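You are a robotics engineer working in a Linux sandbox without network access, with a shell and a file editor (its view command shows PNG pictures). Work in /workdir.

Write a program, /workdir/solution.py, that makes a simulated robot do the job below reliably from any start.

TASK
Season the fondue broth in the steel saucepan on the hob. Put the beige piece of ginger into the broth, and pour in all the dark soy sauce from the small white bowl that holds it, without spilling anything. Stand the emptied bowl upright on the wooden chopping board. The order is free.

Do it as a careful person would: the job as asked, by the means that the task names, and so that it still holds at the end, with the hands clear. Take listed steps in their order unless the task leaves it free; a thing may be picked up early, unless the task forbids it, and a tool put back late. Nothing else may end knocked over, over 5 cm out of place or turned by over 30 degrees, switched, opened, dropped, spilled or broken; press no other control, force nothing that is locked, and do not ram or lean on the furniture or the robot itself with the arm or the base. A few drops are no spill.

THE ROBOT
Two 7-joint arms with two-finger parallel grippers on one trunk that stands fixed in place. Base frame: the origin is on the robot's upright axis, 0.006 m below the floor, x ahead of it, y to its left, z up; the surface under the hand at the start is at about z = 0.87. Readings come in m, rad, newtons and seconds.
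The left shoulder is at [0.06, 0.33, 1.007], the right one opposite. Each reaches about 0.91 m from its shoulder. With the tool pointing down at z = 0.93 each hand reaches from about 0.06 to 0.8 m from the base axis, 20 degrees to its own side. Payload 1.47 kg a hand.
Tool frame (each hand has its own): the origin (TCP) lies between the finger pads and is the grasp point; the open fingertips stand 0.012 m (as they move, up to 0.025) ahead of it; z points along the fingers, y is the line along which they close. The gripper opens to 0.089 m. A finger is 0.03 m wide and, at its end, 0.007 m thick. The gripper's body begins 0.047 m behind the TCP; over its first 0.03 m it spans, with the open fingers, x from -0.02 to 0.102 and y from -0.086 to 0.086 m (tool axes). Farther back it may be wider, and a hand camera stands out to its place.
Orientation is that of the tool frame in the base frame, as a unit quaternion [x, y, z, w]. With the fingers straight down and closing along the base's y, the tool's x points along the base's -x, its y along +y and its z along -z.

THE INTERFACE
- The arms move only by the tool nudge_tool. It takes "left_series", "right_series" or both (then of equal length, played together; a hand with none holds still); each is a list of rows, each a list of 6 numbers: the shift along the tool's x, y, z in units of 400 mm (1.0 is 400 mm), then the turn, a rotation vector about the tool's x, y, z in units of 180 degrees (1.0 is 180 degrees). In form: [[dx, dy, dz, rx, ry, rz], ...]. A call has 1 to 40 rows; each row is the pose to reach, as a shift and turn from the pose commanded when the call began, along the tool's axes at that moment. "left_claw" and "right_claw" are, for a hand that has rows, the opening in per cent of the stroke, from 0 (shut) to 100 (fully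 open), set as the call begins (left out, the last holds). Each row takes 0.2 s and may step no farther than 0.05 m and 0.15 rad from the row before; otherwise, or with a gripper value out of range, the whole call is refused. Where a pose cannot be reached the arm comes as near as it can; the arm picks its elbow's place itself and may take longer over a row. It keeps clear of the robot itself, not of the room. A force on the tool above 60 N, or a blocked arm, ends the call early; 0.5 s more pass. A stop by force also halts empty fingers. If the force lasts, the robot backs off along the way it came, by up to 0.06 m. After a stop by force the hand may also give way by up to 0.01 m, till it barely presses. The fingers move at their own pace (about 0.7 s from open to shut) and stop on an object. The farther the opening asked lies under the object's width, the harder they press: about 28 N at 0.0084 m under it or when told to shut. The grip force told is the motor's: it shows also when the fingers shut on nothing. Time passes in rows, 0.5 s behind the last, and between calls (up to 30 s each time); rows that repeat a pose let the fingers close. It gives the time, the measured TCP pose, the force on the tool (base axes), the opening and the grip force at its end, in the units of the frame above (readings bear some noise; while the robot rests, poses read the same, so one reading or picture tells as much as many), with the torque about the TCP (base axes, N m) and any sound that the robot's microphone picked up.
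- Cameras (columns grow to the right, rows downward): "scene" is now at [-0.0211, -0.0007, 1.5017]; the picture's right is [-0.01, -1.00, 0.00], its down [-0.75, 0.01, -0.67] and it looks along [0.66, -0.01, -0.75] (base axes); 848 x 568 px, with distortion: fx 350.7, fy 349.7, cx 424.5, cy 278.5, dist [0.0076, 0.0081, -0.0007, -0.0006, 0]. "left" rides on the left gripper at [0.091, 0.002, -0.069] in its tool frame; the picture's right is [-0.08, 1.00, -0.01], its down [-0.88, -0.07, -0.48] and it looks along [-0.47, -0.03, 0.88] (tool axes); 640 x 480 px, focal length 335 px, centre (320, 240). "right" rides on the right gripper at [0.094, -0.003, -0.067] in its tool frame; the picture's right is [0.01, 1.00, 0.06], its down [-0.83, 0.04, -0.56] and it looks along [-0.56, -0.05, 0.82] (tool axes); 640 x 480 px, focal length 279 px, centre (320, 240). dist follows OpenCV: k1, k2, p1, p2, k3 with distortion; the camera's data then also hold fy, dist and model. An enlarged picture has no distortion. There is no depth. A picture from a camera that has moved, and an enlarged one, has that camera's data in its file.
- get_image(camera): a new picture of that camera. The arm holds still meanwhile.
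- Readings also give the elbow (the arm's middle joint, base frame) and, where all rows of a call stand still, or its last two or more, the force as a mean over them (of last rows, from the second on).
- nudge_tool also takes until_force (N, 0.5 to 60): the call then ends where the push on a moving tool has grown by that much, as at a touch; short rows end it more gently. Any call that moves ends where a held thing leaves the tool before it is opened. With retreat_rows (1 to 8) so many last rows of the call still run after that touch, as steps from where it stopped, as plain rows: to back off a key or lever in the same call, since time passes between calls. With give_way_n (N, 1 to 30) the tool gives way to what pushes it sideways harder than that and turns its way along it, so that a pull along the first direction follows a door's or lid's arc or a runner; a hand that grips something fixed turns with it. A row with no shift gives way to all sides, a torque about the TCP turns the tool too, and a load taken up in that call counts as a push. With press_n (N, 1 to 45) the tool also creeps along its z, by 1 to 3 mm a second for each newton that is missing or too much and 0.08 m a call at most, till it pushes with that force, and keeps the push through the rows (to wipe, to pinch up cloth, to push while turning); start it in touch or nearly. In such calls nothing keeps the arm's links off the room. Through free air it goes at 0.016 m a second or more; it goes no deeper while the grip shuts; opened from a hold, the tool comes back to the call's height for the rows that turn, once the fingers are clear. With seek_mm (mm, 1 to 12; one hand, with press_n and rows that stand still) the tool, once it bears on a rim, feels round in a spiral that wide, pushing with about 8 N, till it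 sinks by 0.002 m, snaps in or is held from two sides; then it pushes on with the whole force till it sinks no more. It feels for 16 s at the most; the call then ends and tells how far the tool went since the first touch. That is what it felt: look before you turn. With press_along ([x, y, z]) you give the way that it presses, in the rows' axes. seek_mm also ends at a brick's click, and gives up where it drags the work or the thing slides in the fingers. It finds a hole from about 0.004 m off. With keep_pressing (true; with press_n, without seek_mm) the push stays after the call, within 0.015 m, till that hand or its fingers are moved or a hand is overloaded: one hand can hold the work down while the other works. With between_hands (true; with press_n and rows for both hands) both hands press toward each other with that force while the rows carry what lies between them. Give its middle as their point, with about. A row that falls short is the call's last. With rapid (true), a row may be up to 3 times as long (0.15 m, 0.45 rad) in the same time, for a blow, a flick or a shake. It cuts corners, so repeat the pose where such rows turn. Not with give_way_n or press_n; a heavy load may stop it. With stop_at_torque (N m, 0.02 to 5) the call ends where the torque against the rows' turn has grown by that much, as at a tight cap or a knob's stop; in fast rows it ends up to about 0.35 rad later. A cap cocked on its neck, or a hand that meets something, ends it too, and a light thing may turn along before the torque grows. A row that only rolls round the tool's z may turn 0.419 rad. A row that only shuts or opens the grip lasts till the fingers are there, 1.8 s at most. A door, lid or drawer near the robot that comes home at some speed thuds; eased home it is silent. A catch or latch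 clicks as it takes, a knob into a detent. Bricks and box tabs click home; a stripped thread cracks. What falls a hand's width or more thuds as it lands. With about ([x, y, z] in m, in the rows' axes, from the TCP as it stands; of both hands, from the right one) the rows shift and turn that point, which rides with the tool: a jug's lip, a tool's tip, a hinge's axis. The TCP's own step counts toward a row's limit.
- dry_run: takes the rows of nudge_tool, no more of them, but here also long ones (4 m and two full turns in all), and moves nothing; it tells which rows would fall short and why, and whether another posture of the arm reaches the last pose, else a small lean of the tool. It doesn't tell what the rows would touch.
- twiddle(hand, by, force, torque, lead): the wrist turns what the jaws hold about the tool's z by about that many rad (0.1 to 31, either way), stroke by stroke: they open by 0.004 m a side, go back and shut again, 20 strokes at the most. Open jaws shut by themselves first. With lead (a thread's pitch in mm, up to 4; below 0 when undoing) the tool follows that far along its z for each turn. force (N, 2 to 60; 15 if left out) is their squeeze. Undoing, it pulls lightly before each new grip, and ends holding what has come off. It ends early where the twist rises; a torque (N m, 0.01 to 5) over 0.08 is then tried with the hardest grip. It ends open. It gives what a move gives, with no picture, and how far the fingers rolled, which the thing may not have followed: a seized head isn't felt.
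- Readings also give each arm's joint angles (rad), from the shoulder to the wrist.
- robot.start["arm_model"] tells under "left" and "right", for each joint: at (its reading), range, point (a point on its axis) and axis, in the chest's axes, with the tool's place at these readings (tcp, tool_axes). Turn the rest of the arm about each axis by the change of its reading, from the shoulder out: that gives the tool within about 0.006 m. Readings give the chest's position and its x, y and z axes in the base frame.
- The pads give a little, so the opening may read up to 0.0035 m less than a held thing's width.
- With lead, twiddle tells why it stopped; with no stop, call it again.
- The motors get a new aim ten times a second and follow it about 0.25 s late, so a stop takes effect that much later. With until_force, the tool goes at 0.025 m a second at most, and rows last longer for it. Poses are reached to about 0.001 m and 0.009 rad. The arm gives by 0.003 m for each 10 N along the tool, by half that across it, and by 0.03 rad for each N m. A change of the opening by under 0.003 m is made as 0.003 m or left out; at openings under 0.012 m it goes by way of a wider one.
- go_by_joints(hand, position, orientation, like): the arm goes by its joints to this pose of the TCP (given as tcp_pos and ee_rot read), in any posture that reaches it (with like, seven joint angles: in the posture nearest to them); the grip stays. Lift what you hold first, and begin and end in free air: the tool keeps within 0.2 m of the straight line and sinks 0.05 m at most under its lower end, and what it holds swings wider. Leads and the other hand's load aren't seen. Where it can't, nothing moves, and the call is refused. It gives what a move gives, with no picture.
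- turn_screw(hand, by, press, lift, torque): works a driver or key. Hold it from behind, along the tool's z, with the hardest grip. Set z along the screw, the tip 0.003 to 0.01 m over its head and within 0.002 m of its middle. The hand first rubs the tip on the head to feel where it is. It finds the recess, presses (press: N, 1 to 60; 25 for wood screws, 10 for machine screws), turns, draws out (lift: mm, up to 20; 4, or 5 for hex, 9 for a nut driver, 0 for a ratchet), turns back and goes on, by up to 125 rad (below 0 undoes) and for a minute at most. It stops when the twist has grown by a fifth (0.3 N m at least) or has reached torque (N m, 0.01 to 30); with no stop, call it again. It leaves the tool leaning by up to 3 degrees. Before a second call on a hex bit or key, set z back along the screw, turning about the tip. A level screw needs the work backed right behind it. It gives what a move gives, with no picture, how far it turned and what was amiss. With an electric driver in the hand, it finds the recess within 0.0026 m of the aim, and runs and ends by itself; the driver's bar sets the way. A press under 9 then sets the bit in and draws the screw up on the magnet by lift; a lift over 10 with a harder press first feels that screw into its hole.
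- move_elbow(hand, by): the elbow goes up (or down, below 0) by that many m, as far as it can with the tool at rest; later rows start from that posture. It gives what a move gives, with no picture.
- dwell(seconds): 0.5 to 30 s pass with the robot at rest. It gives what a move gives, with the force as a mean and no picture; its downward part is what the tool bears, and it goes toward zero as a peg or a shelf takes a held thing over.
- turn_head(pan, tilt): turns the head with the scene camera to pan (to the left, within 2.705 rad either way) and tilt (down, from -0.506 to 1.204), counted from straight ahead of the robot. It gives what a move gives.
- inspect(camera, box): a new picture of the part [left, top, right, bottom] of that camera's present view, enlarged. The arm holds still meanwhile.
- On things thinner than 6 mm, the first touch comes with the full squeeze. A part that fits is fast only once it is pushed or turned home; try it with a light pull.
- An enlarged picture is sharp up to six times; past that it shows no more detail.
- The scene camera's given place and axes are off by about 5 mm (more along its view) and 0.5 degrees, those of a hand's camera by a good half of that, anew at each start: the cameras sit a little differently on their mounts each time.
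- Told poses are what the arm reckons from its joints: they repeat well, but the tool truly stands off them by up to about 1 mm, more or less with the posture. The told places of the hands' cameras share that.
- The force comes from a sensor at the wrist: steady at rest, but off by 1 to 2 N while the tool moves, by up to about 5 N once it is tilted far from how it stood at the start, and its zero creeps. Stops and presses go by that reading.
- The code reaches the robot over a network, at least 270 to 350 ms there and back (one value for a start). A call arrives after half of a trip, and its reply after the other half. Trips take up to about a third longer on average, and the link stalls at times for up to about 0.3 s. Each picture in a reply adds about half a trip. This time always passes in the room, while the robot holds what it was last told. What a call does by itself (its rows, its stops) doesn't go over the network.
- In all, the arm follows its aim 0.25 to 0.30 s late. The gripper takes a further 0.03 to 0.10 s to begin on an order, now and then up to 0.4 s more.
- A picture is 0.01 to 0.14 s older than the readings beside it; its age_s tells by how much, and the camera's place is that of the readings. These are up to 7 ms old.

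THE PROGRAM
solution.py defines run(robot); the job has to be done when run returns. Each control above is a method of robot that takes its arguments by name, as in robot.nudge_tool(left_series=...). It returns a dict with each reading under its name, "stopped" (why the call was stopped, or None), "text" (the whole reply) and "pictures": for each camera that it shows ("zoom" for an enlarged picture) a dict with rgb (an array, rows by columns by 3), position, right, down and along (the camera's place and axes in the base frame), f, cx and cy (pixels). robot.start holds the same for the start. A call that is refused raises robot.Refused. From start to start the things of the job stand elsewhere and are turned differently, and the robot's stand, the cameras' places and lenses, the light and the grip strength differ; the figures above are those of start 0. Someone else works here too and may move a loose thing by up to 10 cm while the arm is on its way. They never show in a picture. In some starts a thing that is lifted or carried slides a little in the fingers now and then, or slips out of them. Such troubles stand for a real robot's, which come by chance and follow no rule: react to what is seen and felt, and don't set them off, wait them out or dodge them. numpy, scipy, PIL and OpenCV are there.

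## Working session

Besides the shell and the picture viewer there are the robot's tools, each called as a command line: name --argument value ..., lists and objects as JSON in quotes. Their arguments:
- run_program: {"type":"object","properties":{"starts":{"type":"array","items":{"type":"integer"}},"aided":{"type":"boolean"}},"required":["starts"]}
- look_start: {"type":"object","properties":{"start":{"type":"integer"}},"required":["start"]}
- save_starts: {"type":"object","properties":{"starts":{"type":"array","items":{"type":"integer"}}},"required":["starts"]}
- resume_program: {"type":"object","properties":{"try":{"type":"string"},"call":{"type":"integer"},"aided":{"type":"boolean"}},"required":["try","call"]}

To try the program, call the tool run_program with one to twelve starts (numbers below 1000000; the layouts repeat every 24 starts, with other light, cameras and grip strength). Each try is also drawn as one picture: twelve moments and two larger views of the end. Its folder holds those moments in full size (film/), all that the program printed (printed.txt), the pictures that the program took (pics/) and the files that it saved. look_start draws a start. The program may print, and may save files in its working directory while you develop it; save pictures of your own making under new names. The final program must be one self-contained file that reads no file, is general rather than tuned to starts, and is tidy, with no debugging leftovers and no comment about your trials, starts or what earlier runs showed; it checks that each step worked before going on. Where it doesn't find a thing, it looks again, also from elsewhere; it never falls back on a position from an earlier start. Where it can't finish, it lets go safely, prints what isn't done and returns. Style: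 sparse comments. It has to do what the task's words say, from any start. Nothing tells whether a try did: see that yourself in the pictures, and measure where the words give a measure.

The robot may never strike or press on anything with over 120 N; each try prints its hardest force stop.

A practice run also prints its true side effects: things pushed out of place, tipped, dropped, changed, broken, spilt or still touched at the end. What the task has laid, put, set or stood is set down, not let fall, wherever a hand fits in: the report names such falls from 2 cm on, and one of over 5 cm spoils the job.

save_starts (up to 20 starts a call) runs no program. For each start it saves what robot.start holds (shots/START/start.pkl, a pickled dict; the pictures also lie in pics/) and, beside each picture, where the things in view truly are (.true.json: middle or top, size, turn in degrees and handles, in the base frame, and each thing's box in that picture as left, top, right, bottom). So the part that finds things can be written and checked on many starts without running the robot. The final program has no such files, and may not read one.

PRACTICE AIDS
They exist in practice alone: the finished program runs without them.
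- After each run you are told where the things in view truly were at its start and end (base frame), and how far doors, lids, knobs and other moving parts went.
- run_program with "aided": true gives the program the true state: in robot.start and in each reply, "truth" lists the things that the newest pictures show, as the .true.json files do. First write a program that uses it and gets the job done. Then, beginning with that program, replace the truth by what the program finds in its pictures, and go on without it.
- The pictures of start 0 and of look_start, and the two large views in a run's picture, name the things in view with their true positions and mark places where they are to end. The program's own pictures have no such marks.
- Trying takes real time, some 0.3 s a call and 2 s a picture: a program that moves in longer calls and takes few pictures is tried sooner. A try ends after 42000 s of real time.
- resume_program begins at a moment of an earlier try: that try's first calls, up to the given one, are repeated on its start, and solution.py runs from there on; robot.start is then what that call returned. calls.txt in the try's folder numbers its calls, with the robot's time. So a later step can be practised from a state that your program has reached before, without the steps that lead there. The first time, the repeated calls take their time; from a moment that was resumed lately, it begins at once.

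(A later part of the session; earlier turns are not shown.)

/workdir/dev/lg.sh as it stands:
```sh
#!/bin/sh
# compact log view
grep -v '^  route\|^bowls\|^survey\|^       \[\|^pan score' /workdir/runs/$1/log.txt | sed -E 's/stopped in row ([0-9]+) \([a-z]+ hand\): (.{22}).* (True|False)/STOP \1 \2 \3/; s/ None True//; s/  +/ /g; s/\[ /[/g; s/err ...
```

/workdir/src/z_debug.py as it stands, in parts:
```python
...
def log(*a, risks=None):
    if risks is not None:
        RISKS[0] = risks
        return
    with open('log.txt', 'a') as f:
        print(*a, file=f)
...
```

View /workdir/dev/v.png

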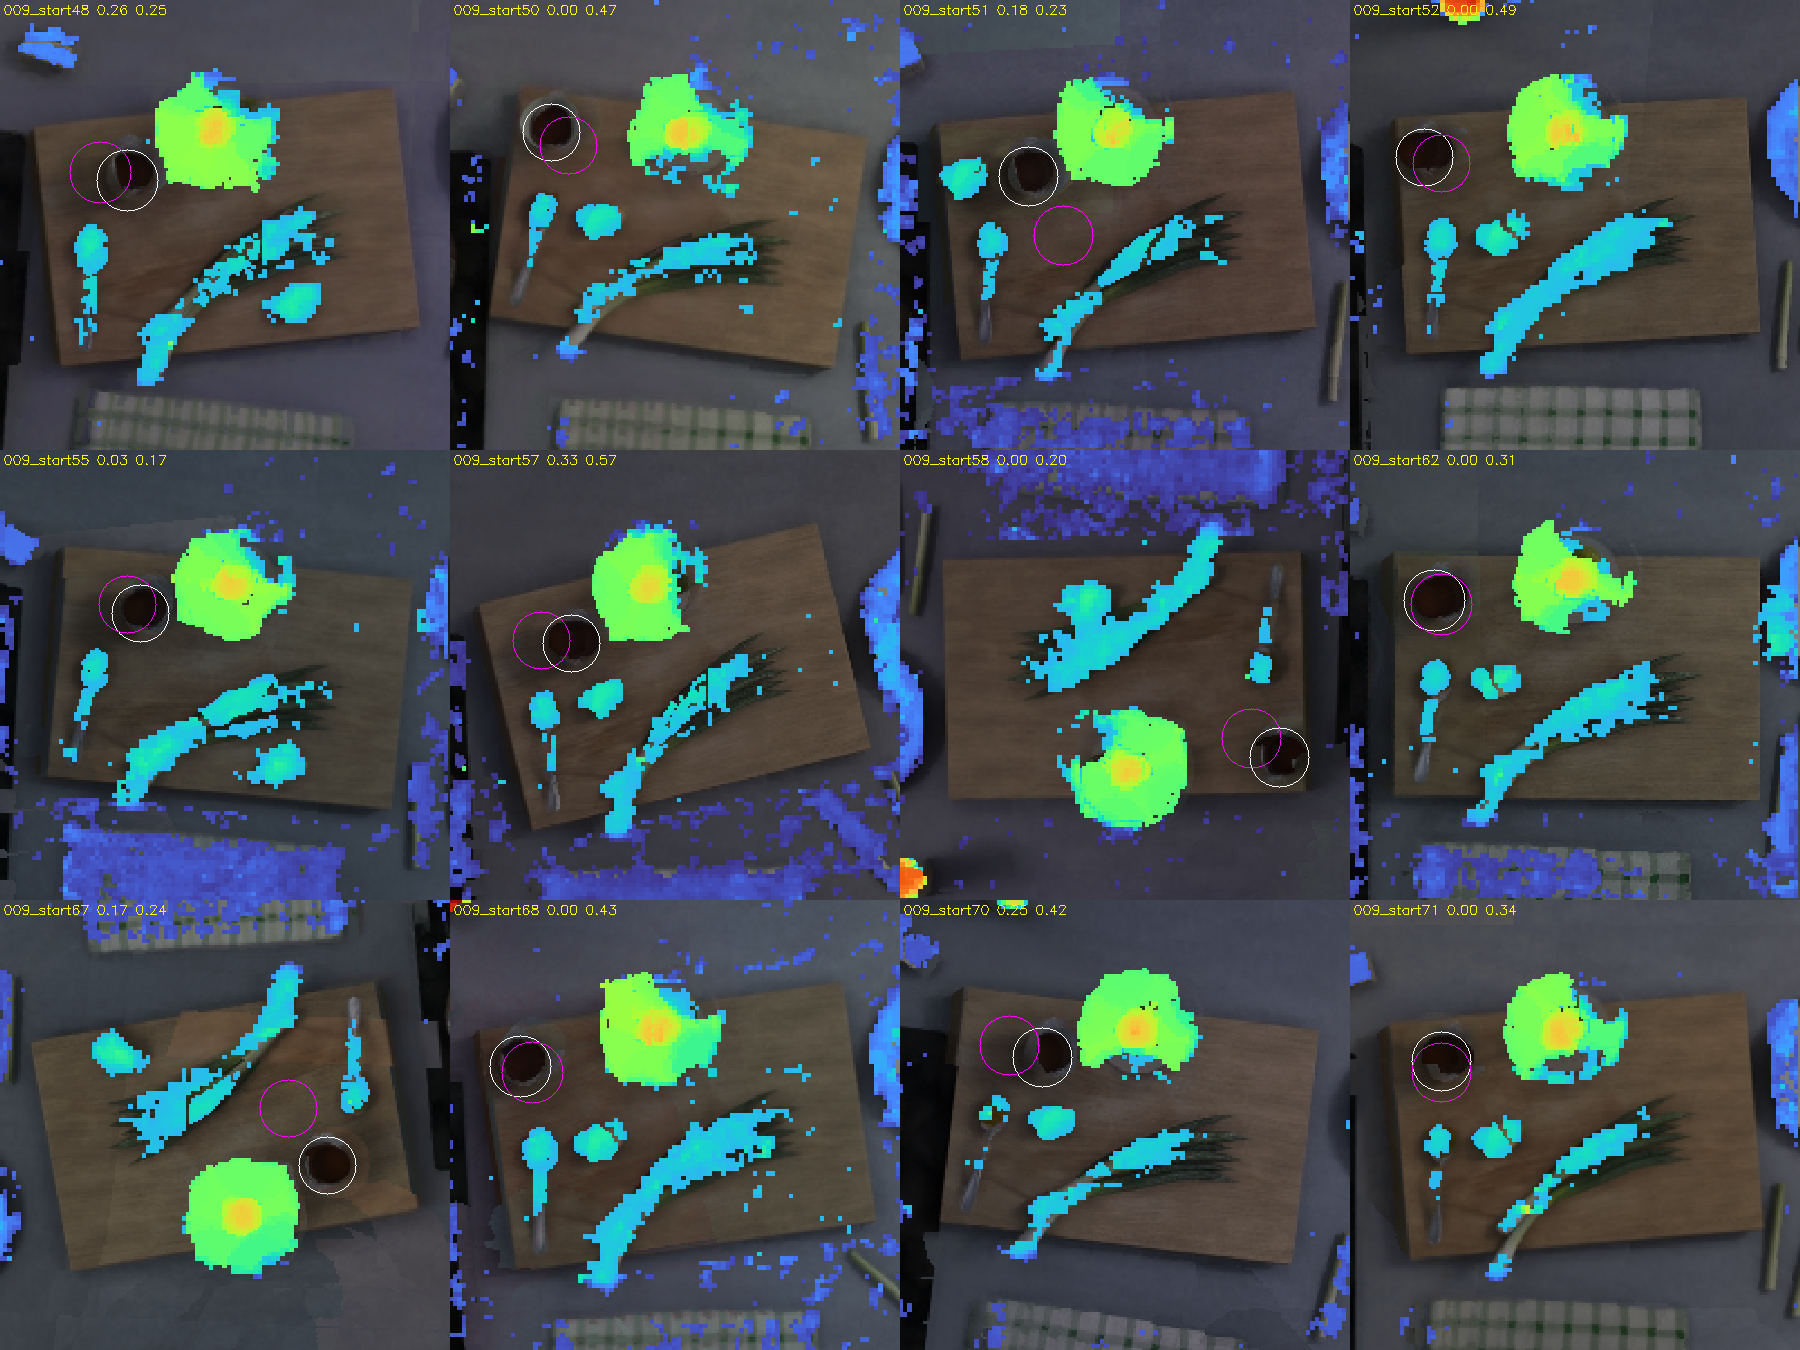

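run_program --starts '[50,58,70,71]'

```text
start 50: the program ran to its end; ended at 245 s after 99 calls; force stops 0; side effects: none; picture: runs/011_start50/film.png
truly, at the start (base frame, m): ginger piece middle [0.636, -0.221, 0.867], turned -98.0 degrees; saucepan middle [0.504, 0.048, 0.89], turned 170.0 degrees; small sauce bowl middle [0.737, -0.166, 0.874], turned -90.0 degrees; chopping board top [0.632, -0.307, 0.857], turned -98.0 degrees; tea towel middle [0.323, -0.312, 0.839], its own corners [[0.212, -0.454, 0.837], [0.217, -0.454, 0.839], [0.216, -0.447, 0.84], [0.216, -0.443, 0.842]], 26% lying open; three zone key middle [0.291, 0.073, 0.841], slid to -0.0 (shut 0.0, open 0.001); four zone key middle [0.29, 0.033, 0.841], slid to -0.0 (shut 0.0, open 0.001); two zone key middle [0.292, 0.113, 0.841], slid to -0.0 (shut 0.0, open 0.001); one zone key middle [0.294, 0.153, 0.841], slid to -0.0 (shut 0.0, open 0.001); spring onion middle [0.53, -0.222, 0.864], turned -98.0 degrees; plus key middle [0.295, 0.215, 0.841], slid to -0.0 (shut 0.0, open 0.001); teaspoon middle [0.604, -0.145, 0.864], turned -18.0 degrees; minus key middle [0.296, 0.255, 0.841], slid to -0.0 (shut 0.0, open 0.001); spring onion middle [0.566, -0.247, 0.864], turned -98.0 degrees; spring onion leaf middle [0.57, -0.343, 0.861], turned to -0.0 degrees (shut -70.0, open 70.0); power key middle [0.297, 0.295, 0.841], slid to -0.0 (shut 0.0, open 0.001)
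truly, at the end (base frame, m): ginger piece middle [0.594, 0.034, 0.896], turned -178.0 degrees; saucepan middle [0.504, 0.048, 0.89], turned 170.0 degrees; small sauce bowl middle [0.72, -0.185, 0.874], turned -97.0 degrees; chopping board top [0.632, -0.307, 0.857], turned -98.0 degrees; ladle middle [0.42, 0.484, 0.88], turned 0.0 degrees
truly, parts that move: three zone key slides from 0 (shut) to 1 (open) mm: -0 at the start, -0 to -0 on the way, -0 at the end; four zone key slides from 0 (shut) to 1 (open) mm: -0 at the start, -0 to -0 on the way, -0 at the end; two zone key slides from 0 (shut) to 1 (open) mm: -0 at the start, -0 to -0 on the way, -0 at the end; one zone key slides from 0 (shut) to 1 (open) mm: -0 at the start, -0 to -0 on the way, -0 at the end; plus key slides from 0 (shut) to 1 (open) mm: -0 at the start, -0 to -0 on the way, -0 at the end; minus key slides from 0 (shut) to 1 (open) mm: -0 at the start, -0 to -0 on the way, -0 at the end; spring onion leaf turns from -70 (shut) to 70 (open) degrees: -0 at the start, -0 to -0 on the way, -0 at the end; power key slides from 0 (shut) to 1 (open) mm: -0 at the start, -0 to -0 on the way, -0 at the end
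Done: pour in the soy sauce
Done: stand the bowl on the board
Done: put the ginger into the broth

start 58: the program ran to its end; ended at 275 s after 107 calls; force stops 0; side effects: none; picture: runs/011_start58/film.png
truly, at the start (base frame, m): ginger piece middle [0.754, 0.242, 0.888], turned -89.0 degrees; saucepan middle [0.764, -0.27, 0.911], turned -109.0 degrees; small sauce bowl middle [0.585, 0.025, 0.894], turned -93.0 degrees; chopping board top [0.675, 0.199, 0.877], turned 91.0 degrees; lid middle [0.448, 0.443, 0.946], turned 167.0 degrees; lid middle [0.528, -0.29, 0.946], turned -1.0 degrees; curry jar middle [0.448, 0.443, 0.903], turned 167.0 degrees
truly, at the end (base frame, m): ginger piece middle [0.778, -0.176, 0.917], turned -117.0 degrees; saucepan middle [0.764, -0.27, 0.911], turned -109.0 degrees; small sauce bowl middle [0.601, 0.074, 0.894], turned -73.0 degrees; chopping board top [0.675, 0.199, 0.877], turned 91.0 degrees; lid middle [0.448, 0.443, 0.946], turned 167.0 degrees; curry jar middle [0.448, 0.443, 0.903], turned 167.0 degrees; lid middle [0.528, -0.29, 0.946], turned -1.0 degrees; cumin jar middle [0.528, -0.29, 0.903], turned -1.0 degrees
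truly, parts that move: spring onion leaf turns from -70 (shut) to 70 (open) degrees: 0 at the start, 0 to 0 on the way, 0 at the end; spring onion leaf turns from -70 (shut) to 70 (open) degrees: 0 at the start, 0 to 0 on the way, 0 at the end; spring onion leaf turns from -70 (shut) to 70 (open) degrees: 0 at the start, 0 to 0 on the way, 0 at the end; spring onion leaf turns from -70 (shut) to 70 (open) degrees: 0 at the start, 0 to 0 on the way, 0 at the end; spring onion leaf turns from -70 (shut) to 70 (open) degrees: 0 at the start, 0 to 0 on the way, 0 at the end; spring onion leaf turns from -70 (shut) to 70 (open) degrees: 0 at the start, 0 to 0 on the way, 0 at the end; stock box lid turns from 0 (shut) to 150 (open) degrees: -0 at the start, -0 to -0 on the way, -0 at the end; four zone key slides from 0 (shut) to 1 (open) mm: -0 at the start, -0 to -0 on the way, -0 at the end
Done: pour in the soy sauce
Done: stand the bowl on the board
Done: put the ginger into the broth

start 70: the program ran to its end; ended at 247 s after 99 calls; force stops 0; side effects: none; picture: runs/011_start70/film.png
truly, at the start (base frame, m): ginger piece middle [0.655, -0.263, 0.893], turned -97.0 degrees; saucepan middle [0.534, 0.006, 0.916], turned 178.0 degrees; small sauce bowl middle [0.729, -0.252, 0.899], turned -97.0 degrees; chopping board top [0.653, -0.35, 0.882], turned -97.0 degrees; pepper mill middle [0.551, 0.228, 0.946], turned 42.0 degrees; three zone key middle [0.323, 0.061, 0.866], slid to -0.0 (shut 0.0, open 0.001); two zone key middle [0.328, 0.104, 0.866], slid to -0.0 (shut 0.0, open 0.001); four zone key middle [0.317, 0.019, 0.866], slid to -0.0 (shut 0.0, open 0.001); one zone key middle [0.333, 0.147, 0.866], slid to -0.0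 (shut 0.0, open 0.001); lid middle [0.334, -0.556, 1.067], turned 134.0 degrees; plus key middle [0.341, 0.213, 0.866], slid to -0.0 (shut 0.0, open 0.001); minus key middle [0.346, 0.256, 0.866], slid to -0.0 (shut 0.0, open 0.001); power key middle [0.352, 0.299, 0.866], slid to -0.0 (shut 0.0, open 0.001); tea towel middle [0.33, -0.329, 0.863], its own corners [[0.204, -0.462, 0.862], [0.209, -0.462, 0.864], [0.209, -0.455, 0.865], [0.209, -0.451, 0.867]], 26% lying open; teaspoon middle [0.621, -0.186, 0.889], turned -17.0 degrees
truly, at the end (base frame, m): ginger piece middle [0.63, 0.002, 0.922], turned 9.0 degrees; saucepan middle [0.534, 0.006, 0.916], turned 178.0 degrees; small sauce bowl middle [0.747, -0.214, 0.899], turned -32.0 degrees; chopping board top [0.653, -0.35, 0.882], turned -97.0 degrees; lid middle [0.334, -0.555, 1.067], turned 134.0 degrees; washing-up liquid bottle middle [0.334, -0.555, 0.966], turned 134.0 degrees; tea towel middle [0.33, -0.329, 0.863], its own corners [[0.204, -0.462, 0.862], [0.209, -0.462, 0.864], [0.209, -0.455, 0.865], [0.209, -0.451, 0.867]], 26% lying open; power key middle [0.352, 0.299, 0.866], slid to -0.0 (shut 0.0, open 0.001); minus key middle [0.346, 0.256, 0.866], slid to -0.0 (shut 0.0, open 0.001); pepper mill middle [0.551, 0.228, 0.946], turned 42.0 degrees
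truly, parts that move: three zone key slides from 0 (shut) to 1 (open) mm: -0 at the start, -0 to -0 on the way, -0 at the end; two zone key slides from 0 (shut) to 1 (open) mm: -0 at the start, -0 to -0 on the way, -0 at the end; four zone key slides from 0 (shut) to 1 (open) mm: -0 at the start, -0 to -0 on the way, -0 at the end; one zone key slides from 0 (shut) to 1 (open) mm: -0 at the start, -0 to -0 on the way, -0 at the end; plus key slides from 0 (shut) to 1 (open) mm: -0 at the start, -0 to -0 on the way, -0 at the end; minus key slides from 0 (shut) to 1 (open) mm: -0 at the start, -0 to -0 on the way, -0 at the end; power key slides from 0 (shut) to 1 (open) mm: -0 at the start, -0 to -0 on the way, -0 at the end; spring onion leaf turns from -70 (shut) to 70 (open) degrees: 0 at the start, 0 to 0 on the way, 0 at the end
Done: pour in the soy sauce
Done: stand the bowl on the board
Done: put the ginger into the broth

start 71: the program ran to its end; ended at 248 s after 103 calls; force stops 0; side effects: none; picture: runs/011_start71/film.png
truly, at the start (base frame, m): ginger piece middle [0.647, -0.225, 0.886], turned -85.0 degrees; saucepan middle [0.538, 0.083, 0.909], turned 178.0 degrees; small sauce bowl middle [0.737, -0.161, 0.892], turned 169.0 degrees; chopping board top [0.663, -0.312, 0.875], turned -85.0 degrees; three zone key middle [0.313, 0.102, 0.859], slid to -0.0 (shut 0.0, open 0.001); four zone key middle [0.313, 0.061, 0.859], slid to -0.0 (shut 0.0, open 0.001); two zone key middle [0.313, 0.143, 0.859], slid to -0.0 (shut 0.0, open 0.001); tea towel middle [0.354, -0.291, 0.857], its own corners [[0.244, -0.438, 0.855], [0.249, -0.438, 0.857], [0.248, -0.431, 0.858], [0.248, -0.427, 0.86]], 26% lying open; one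 zone key middle [0.313, 0.184, 0.859], slid to -0.0 (shut 0.0, open 0.001); spring onion middle [0.544, -0.253, 0.883], turned -85.0 degrees; plus key middle [0.314, 0.247, 0.859], slid to -0.0 (shut 0.0, open 0.001)
truly, at the end (base frame, m): ginger piece middle [0.626, 0.085, 0.915], turned 25.0 degrees; saucepan middle [0.538, 0.083, 0.909], turned 178.0 degrees; small sauce bowl middle [0.725, -0.161, 0.892], turned 169.0 degrees; chopping board top [0.663, -0.312, 0.875], turned -85.0 degrees; power key middle [0.314, 0.329, 0.859], slid to -0.0 (shut 0.0, open 0.001); ladle middle [0.435, 0.525, 0.899], turned 2.0 degrees; tea towel middle [0.354, -0.291, 0.857], its own corners [[0.244, -0.438, 0.855], [0.249, -0.438, 0.857], [0.248, -0.431, 0.858], [0.248, -0.427, 0.86]], 26% lying open; minus key middle [0.314, 0.288, 0.859], slid to -0.0 (shut 0.0, open 0.001)
truly, parts that move: three zone key slides from 0 (shut) to 1 (open) mm: -0 at the start, -0 to -0 on the way, -0 at the end; four zone key slides from 0 (shut) to 1 (open) mm: -0 at the start, -0 to -0 on the way, -0 at the end; two zone key slides from 0 (shut) to 1 (open) mm: -0 at the start, -0 to -0 on the way, -0 at the end; one zone key slides from 0 (shut) to 1 (open) mm: -0 at the start, -0 to -0 on the way, -0 at the end; plus key slides from 0 (shut) to 1 (open) mm: -0 at the start, -0 to -0 on the way, -0 at the end; minus key slides from 0 (shut) to 1 (open) mm: -0 at the start, -0 to -0 on the way, -0 at the end; power key slides from 0 (shut) to 1 (open) mm: -0 at the start, -0 to -0 on the way, -0 at the end; spring onion leaf turns from -70 (shut) to 70 (open) degrees: 0 at the start, 0 to 0 on the way, 0 at the end
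Done: pour in the soy sauce
Done: stand the bowl on the board
Done: put the ginger into the broth
```

```bash
cd /workdir; dev/lg.sh 011_start71 | sed -n '19,80p' | cut -c1-175; cat > dev/sum.sh <<'EOF'
#!/bin/sh
# one-line digests of runs
cd /workdir/runs; for r in "$@"; do python - "$r" <<'PY'
import sys,re,numpy as np
L=open(sys.argv[1]+'/log.txt').read().split('\n');W=[];Q=[];X=[]
for l in L:
    if l.startswith('  move'):
        w=float(re.search(r' w ([\d.]+)',l).group(1));w='|' if w>0.088 else f'{1000*w:.1f}'
        if not W or W[-1]!=w: W.append(w)
        Q.append(np.array(re.search(r' q \[(.*?)\]',l).group(1).split(),float))
        t=l[re.search(r' q \[(.*?)\]',l).end():].strip()
        if t: X.append(t[:90])
    elif l.startswith(('like','weight')): X.append(l.split()[0][0]+f'={float(l.split()[1]):.2f}')
    elif l.startswith('floating'): X.append(f'fl={float(l.split()[1])*1e4:.1f}')
    elif l.startswith('in hand'): X.append(f'sauce={float(l.split()[-1]):.2f}')
    elif l.startswith('grasp'): p=l.split();X.append(f'g{p[1][0]}({float(p[-3]):.1f},{float(p[-2]):.1f}{"" if p[-1]=="True" else " RELAY"})')
    elif l.startswith('spot'): X.append(f'spot={float(l.split()[-1]):.1f}')
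    elif l.startswith('TROUBLE'): X.append(l[:70].upper())
print(sys.argv[1],' '.join(W),'qmax',np.abs(Q).max(0)[[0,2,4]],'\n   ',' '.join(X))
PY
done
EOF
chmod +x dev/sum.sh; dev/sum.sh $(cd runs; ls -d 011*)
```

```text
 R [0.636 -0.2 1.301 0. 0.58 0. ] 5 e[0.2 0.5 -0.087] w 0.0887 [-0.3, 0.2, 0.2] 56.3 q [0.3 0.1 -0. 1.1 -0.2 1.3 0.3] 
 R [0.34 -0.42 1.28 -0.3 0.42 0. ] 13 e[-0.5 -0.5 -0.5] w 0.0887 [-0.1, 0.3, 0.3] 60.3 q [0.1 -0.8 -0.2 1.9 -0.2 1.6 0.2] 
pan [0.633 0.079 0.949 0.091] 0.6116322907432034 [0.633 0.079 0.915 0.085]
grasp right [0.742 -0.162 0.905 0.241 0.95 0. ] 0.010063716130432296 0.225 True
 R [0.706 -0.14 1.003 0.241 0.616 0. ] 17 e[0.4 0.654 -0.339] w 0.0887 [-0.9, -0.1, 0.4] 85.2 q [0.3 0.3 -0. 1.8 -0. 0.4 0.1] 
 R [0.718 -0.189 1.003 0.241 0.616 0. ] 5 e[-0.0 -0.591 0.661] w 0.0887 [-0.5, 0.2, 0.7] 87.6 q [0.2 0.3 -0. 1.8 0.1 0.4 -0.1] 
 R [0.668 -0.175 1.003 0.241 0.616 0. ] 5 e[0.2 0.272 -0.039] w 0.0887 [-0.9, 0.0, 0.0] 90.0 q [0.3 0.2 -0. 2. -0. 0.4 0. ] 
grasp right [0.739 -0.161 0.909 0.244 0.95 0. ] 0.0 0.225 True
 R [0.739 -0.161 0.969 0.244 0.95 0. ] 7 e[-0.1 -0.023 0.135] w 0.0887 [-0.9, 0.1, 0.8] 96.7 q [0.2 0.4 0. 2. 0. -0.2 -0. ] 
check bowl [0. 0. -0.] 0.8889218171437582
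 R [0.739 -0.161 0.909 0.244 0.95 0. ] 14 e[-0.4 0.377 -0.265] w 0.0887 [-0.7, 0.4, 0.6] 101.1 q [0.2 0.5 0. 2. 0. -0.4 -0. ] 
check bowl [0.001 0.001 -0.004] 0.7689226786295573
 R [0.739 -0.161 0.909 0.244 0.95 0. ] 4 e[0.4 -0.723 0.235] w 0.0648 [-0.6, 0.0, 1.4] 103.3 q [0.2 0.5 0. 2. 0. -0.4 -0. ] 
 R [0.739 -0.161 0.969 0.244 0.95 0. ] 9 e[0.3 0.477 -0.465] w 0.0648 [-0.8, 0.1, -0.3] 106.0 q [0.2 0.4 0. 2. 0. -0.2 -0. ] 
weight 1.1
 R [0.6 0.073 1.01 0.62 0.95 -0. ] 22 e[-0.1 -0.603 -0.61 ] w 0.0648 [-0.8, 0.4, -0.2] 113.0 q [0.7 0.3 -0.1 2.1 -0. -0.1 0.1] 
pan [0.633 0.083 0.95 0.091] 0.4882486049945538 [0.633 0.083 0.913 0.085]
way 0.225 [0.6 0.077 1.011 0.625 0.95 -0. ] [0.629 0.076 1.012 0.625 0.951 2.594]
 R [0.6 0.077 1.011 0.625 0.95 -0. ] 4 e[-1.0 0.529 0.14 ] w 0.0648 [-0.8, -0.3, -0.6] 117.0 q [0.8 0.3 -0.2 2.1 -0. -0.2 0.1] 
 R [0.604 0.088 0.986 0.625 0.522 0.443] 12 e[0.6 0.247 0.215] w 0.0648 [-0.4, 0.2, -0.6] 120.5 q [0.8 0.4 -0.2 1.7 0.1 0.6 0.4] 
 R [0.623 0.1 0.986 0.625 0.37 1.441] 25 e[-0.2 -0.75 -0.297] w 0.0648 [-0.5, 0.2, -0.4] 126.4 q [0.9 0.6 -0.3 1.4 0.2 0.9 1.3] 
 R [0.634 0.088 0.991 0.625 0.62 2.309] 24 e[0.2 -0.003 0.199] w 0.0648 [-0.8, 0.2, -0.1] 132.1 q [1. 0.5 -0.5 1.6 0.4 0.5 2.1] 
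 R [0.629 0.076 1.012 0.625 0.951 2.594] 11 e[-0.2 -0.206 -0.34 ] w 0.0648 [-1.0, 0.3, 0.1] 135.1 q [0.8 0.4 -0.1 1.9 0.8 -0.1 1.9] 
 R [0.6 0.077 1.011 0.625 0.95 -0. ] 33 e[0.1 0.129 0.84 ] w 0.0648 [-1.2, 0.3, 0.8] 145.8 q [0.7 0.3 -0.1 2.1 -0. -0.1 0. ] 
in hand [0.001 0. -0.005 0.022] 0.74403304 0.0
 R [0.656 -0.083 1.003 -0.552 0.616 0. ] 15 e[-0.8 -0.011 -0.139] w 0.0648 [-0.1, 0.3, -0.3] 151.2 q [1.5 0.7 -1.2 1.6 0.2 0.9 0.9] 
 R [0.63 -0.125 1.003 -0.552 0.616 0. ] 6 e[-0.3 0.062 -0.339] w 0.0648 [-0.3, 0.5, -0.5] 154.3 q [1.6 0.6 -1.3 1.8 0.2 0.7 0.9] 
 R [0.604 -0.08 1.003 -0.552 0.616 0. ] 6 e[0.3 0.077 -0.739] w 0.0648 [-0.5, 0.3, -0.4] 157.4 q [1.7 0.7 -1.4 1.8 0.2 0.8 1. ] 
spot [0.726 -0.161 0.909] [0.726 -0.161 0.909 0.248 0.95 0. ] 0.34800515949564215
 R [0.726 -0.161 0.969 0.248 0.95 0. ] 14 e[0.4 -0.623 1.335] w 0.0648 [-0.9, -0.5, -0.1] 164.1 q [0.2 0.4 0. 2. 0.1 -0.2 -0.1] 
 R [0.726 -0.161 0.897 0.248 0.95 0. ] 22 e[-0.4 0.977 14.035] w 0.0648 [-0.9, 0.0, 0.2] STOP 19 the force on the tool False 168.8 q [0.2 0.5 0. 2. 0. -0.4 -0. ] 
 R [0.726 -0.16 0.911 0.248 0.95 0. ] 4 e[0. 0. -0.2] w 0.0887 [-0.9, 0.0, 0.6] 170.4 q [0.2 0.5 0. 2. 0. -0.4 -0.1] 
 R [0.726 -0.16 0.971 0.248 0.95 0. ] 7 e[0. -0.2 0.5] w 0.0887 [-0.8, 0.1, 0.7] 172.7 q [0.2 0.4 0. 2. 0.1 -0.2 -0.1] 
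 R [0.7 -0.126 1.003 -0.15 0.616 0. ] 10 e[-0.1 0.011 0.061] w 0.0887 [-0.3, -0.1, 0.1] 175.8 q [1.1 0.4 -0.8 1.7 0. 0.5 0.5] 
 R [0.693 -0.176 1.003 -0.15 0.616 0. ] 5 e[0.2 -0.354 -0.239] w 0.0887 [-0.7, 0.1, 0.2] 178.4 q [1. 0.4 -0.8 1.9 -0. 0.5 0.5] 
 R [0.652 -0.144 1.003 -0.15 0.616 0. ] 5 e[-0.0 -0.217 -0.439] w 0.0887 [-0.6, 0.2, 0.2] 180.9 q [1.3 0.3 -1. 2. -0.1 0.5 0.6] 
grasp right [0.655 -0.229 0.905 -0.705 0. 0. ] 0.021273967048589828 0.021779999999999994 True
 R [0.656 -0.199 0.999 -0.232 0.85 0. ] 6 e[0.5 -0.027 0.137] w 0.0887 [-0.8, 0.3, 0.4] 186.8 q [1.5 0.4 -1.4 2.2 -0.4 0.1 1. ] 
 R [0.644 -0.247 0.999 -0.232 0.85 0. ] 5 e[-0.5 0.632 -0.463] w 0.0887 [-0.7, 0.4, 0.2] 189.3 q [1.6 0.3 -1.5 2.3 -0.5 0.1 0.9] 
 R [0.606 -0.213 0.999 -0.232 0.85 0. ] 5 e[-0.3 0.147 -0.163] w 0.0887 [-0.6, 0.3, 0.2] 191.8 q [2. 0.4 -1.8 2.4 -0.4 0.1 1. ] 
 R [0.34 -0.42 1.28 -0.3 0.42 0. ] 15 e[0.6 -0.6 0.4] w 0.0887 [-0.3, 0.6, 0.2] 195.8 q [2.4 0.7 -3. 1.9 0.2 1.6 -0.2] 
 R [0.34 -0.42 1.28 -0.3 0.42 0. ] 8 e[-0.3 -0.2 -0.1] w 0.0887 [-0.4, 0.2, 0.0] 202.7 q [0.2 -0.8 -0.2 1.9 -0.3 1.6 0.3] 
 R [0.606 -0.213 0.999 -0.232 0.85 0. ] 15 e[-0.8 -0.553 -1.863] w 0.0887 [-0.6, 0.3, 0.4] 206.7 q [-0.1 -0.1 0.3 2.3 -1.2 0.4 1.5] 
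gingers [(array([0.652, -0.228, 0.89 ]), 1.7339733846148038, 0.03192691453623969, 0.8731039532838114)]
grasp right [0.652 -0.228 0.903 -1.052 0. 0. ] 0.05382149245718096 0.021779999999999994 True
 R [0.652 -0.228 0.953 -1.052 0. 0. ] 17 e[-0.4 0.164 0.196] w 0.054 [-0.5, 0.0, -0.6] 213.9 q [-0.1 0.5 0.3 1.5 -0.2 1.2 1.3] 
like 0.7126731406923964
 R [0.652 -0.228 0.903 -1.052 0. 0. ] 12 e[0.3 -0.236 -0.204] w 0.054 [-0.5, 0.2, -0.3] 217.8 q [-0.1 0.5 0.3 1.6 -0.2 1.1 1.3] 
 R [0.652 -0.228 0.903 -1.052 0. 0. ] 4 e[0.4 -0.036 0.696] w 0.0329 [-0.4, 0.3, -0.2] 219.5 q [-0.1 0.5 0.3 1.5 -0.2 1.1 1.3] 
 R [0.652 -0.228 0.953 -1.052 0. 0. ] 8 e[-0.6 0.464 -0.004] w 0.0329 [-0.2, 0.1, -0.4] 222.0 q [-0.1 0.5 0.3 1.5 -0.2 1.2 1.3] 
weight -0.19999999999999996
 R [0.633 0.083 1.015 0.625 0.33 0. ] 23 e[-1.4 -0.6 1.19 ] w 0.0329 [-0.2, 0.3, -0.3] 228.3 q [0.2 0.6 0.6 1.2 -0.4 1.1 0.2] 
pan [0.632 0.079 0.946 0.091] 0.6757843017578125 [0.632 0.079 0.916 0.085]
way 0.021779999999999994 [0.632 0.079 1.011 0.621 0.33 0. ] [0.632 0.079 0.954 0.621 0.33 0. ]
 R [0.632 0.079 1.011 0.621 0.33 0. ] 4 e[0.7 -0.25 -0.035] w 0.0329 [-0.4, 0.2, 0.0] 231.1 q [0.2 0.6 0.6 1.2 -0.4 1.1 0.2] 
 R [0.632 0.079 0.954 0.621 0.33 0. ] 13 e[-0.2 0.25 -1.147] w 0.0329 [-0.7, 0.1, 0.0] 234.8 q [0.2 0.7 0.6 1.4 -0.5 0.9 0.3] 
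 R [0.632 0.079 0.954 0.621 0.33 0. ] 4 e[0.0 0.35 1.253] w 0.0481 [-0.6, -0.1, 0.0] 236.4 q [0.2 0.7 0.6 1.4 -0.5 0.9 0.3] 
 R [0.632 0.079 1.011 0.621 0.33 0. ] 7 e[0.5 -0.05 0.365] w 0.0481 [-0.8, 0.2, 0.1] 238.7 q [0.2 0.6 0.6 1.2 -0.4 1.1 0.2] 
 R [0.632 0.079 1.011 0.621 0.33 0. ] 4 e[-0.3 -0.05 -0.335] w 0.0887 [-0.7, 0.3, 0.1] 240.6 q [0.2 0.6 0.6 1.2 -0.4 1. 0.2] 
 R [0.616 0.068 1.031 0.621 0.33 0. ] 4 e[0.1 -0.11 -0.535] w 0.0887 [-0.5, 0.1, 0.1] 242.9 q [0.2 0.6 0.7 1.3 -0.4 1.1 0.2] 
floating 0.00086625
 R [0.34 -0.42 1.28 -0.3 0.42 0. ] 19 e[-3.6 2.1 0.7] w 0.0887 [-0.2, 0.4, 0.3] 248.2 q [-0.4 -0.7 0. 1.9 0. 1.6 -0. ] 
011_start50 | 63.7 62.9 62.1 | 58.1 29.7 44.8 | qmax [1.9 1.3 1.4] 
    gr(0.0,0.2) gr(0.0,0.2) w=1.00 sauce=0.00 spot=0.6 gr(0.0,0.0) gr(0.1,0.0) l=0.91 w=0.20 fl=7.0
011_start58 | 66.0 65.2 64.3 | 70.0 47.2 62.0 | qmax [2.1 2.8 3. ] 
    gr(0.0,0.3) gr(0.0,0.3) w=1.10 sauce=0.00 spot=0.3 gl(0.9,0.7) gl(0.7,0.7) l=0.80 w=0.70 fl=7.9
011_start70 | 66.1 65.1 64.8 64.4 | 57.7 30.4 30.1 45.5 | qmax [1.3 1.6 2.2] 
    gr(0.2,0.2) gr(0.2,0.2) w=0.90 sauce=0.00 spot=0.5 gr(0.0,0.0) gr(0.1,0.0) l=0.67 w=0.40 fl=7.7
011_start71 | 64.8 | 54.0 32.9 48.1 | qmax [2.4 3.  1.2] 
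    gr(0.0,0.2) gr(0.0,0.2) w=1.10 sauce=0.00 spot=0.3 gr(0.0,0.0) gr(0.1,0.0) l=0.71 w=-0.20 fl=8.7
```

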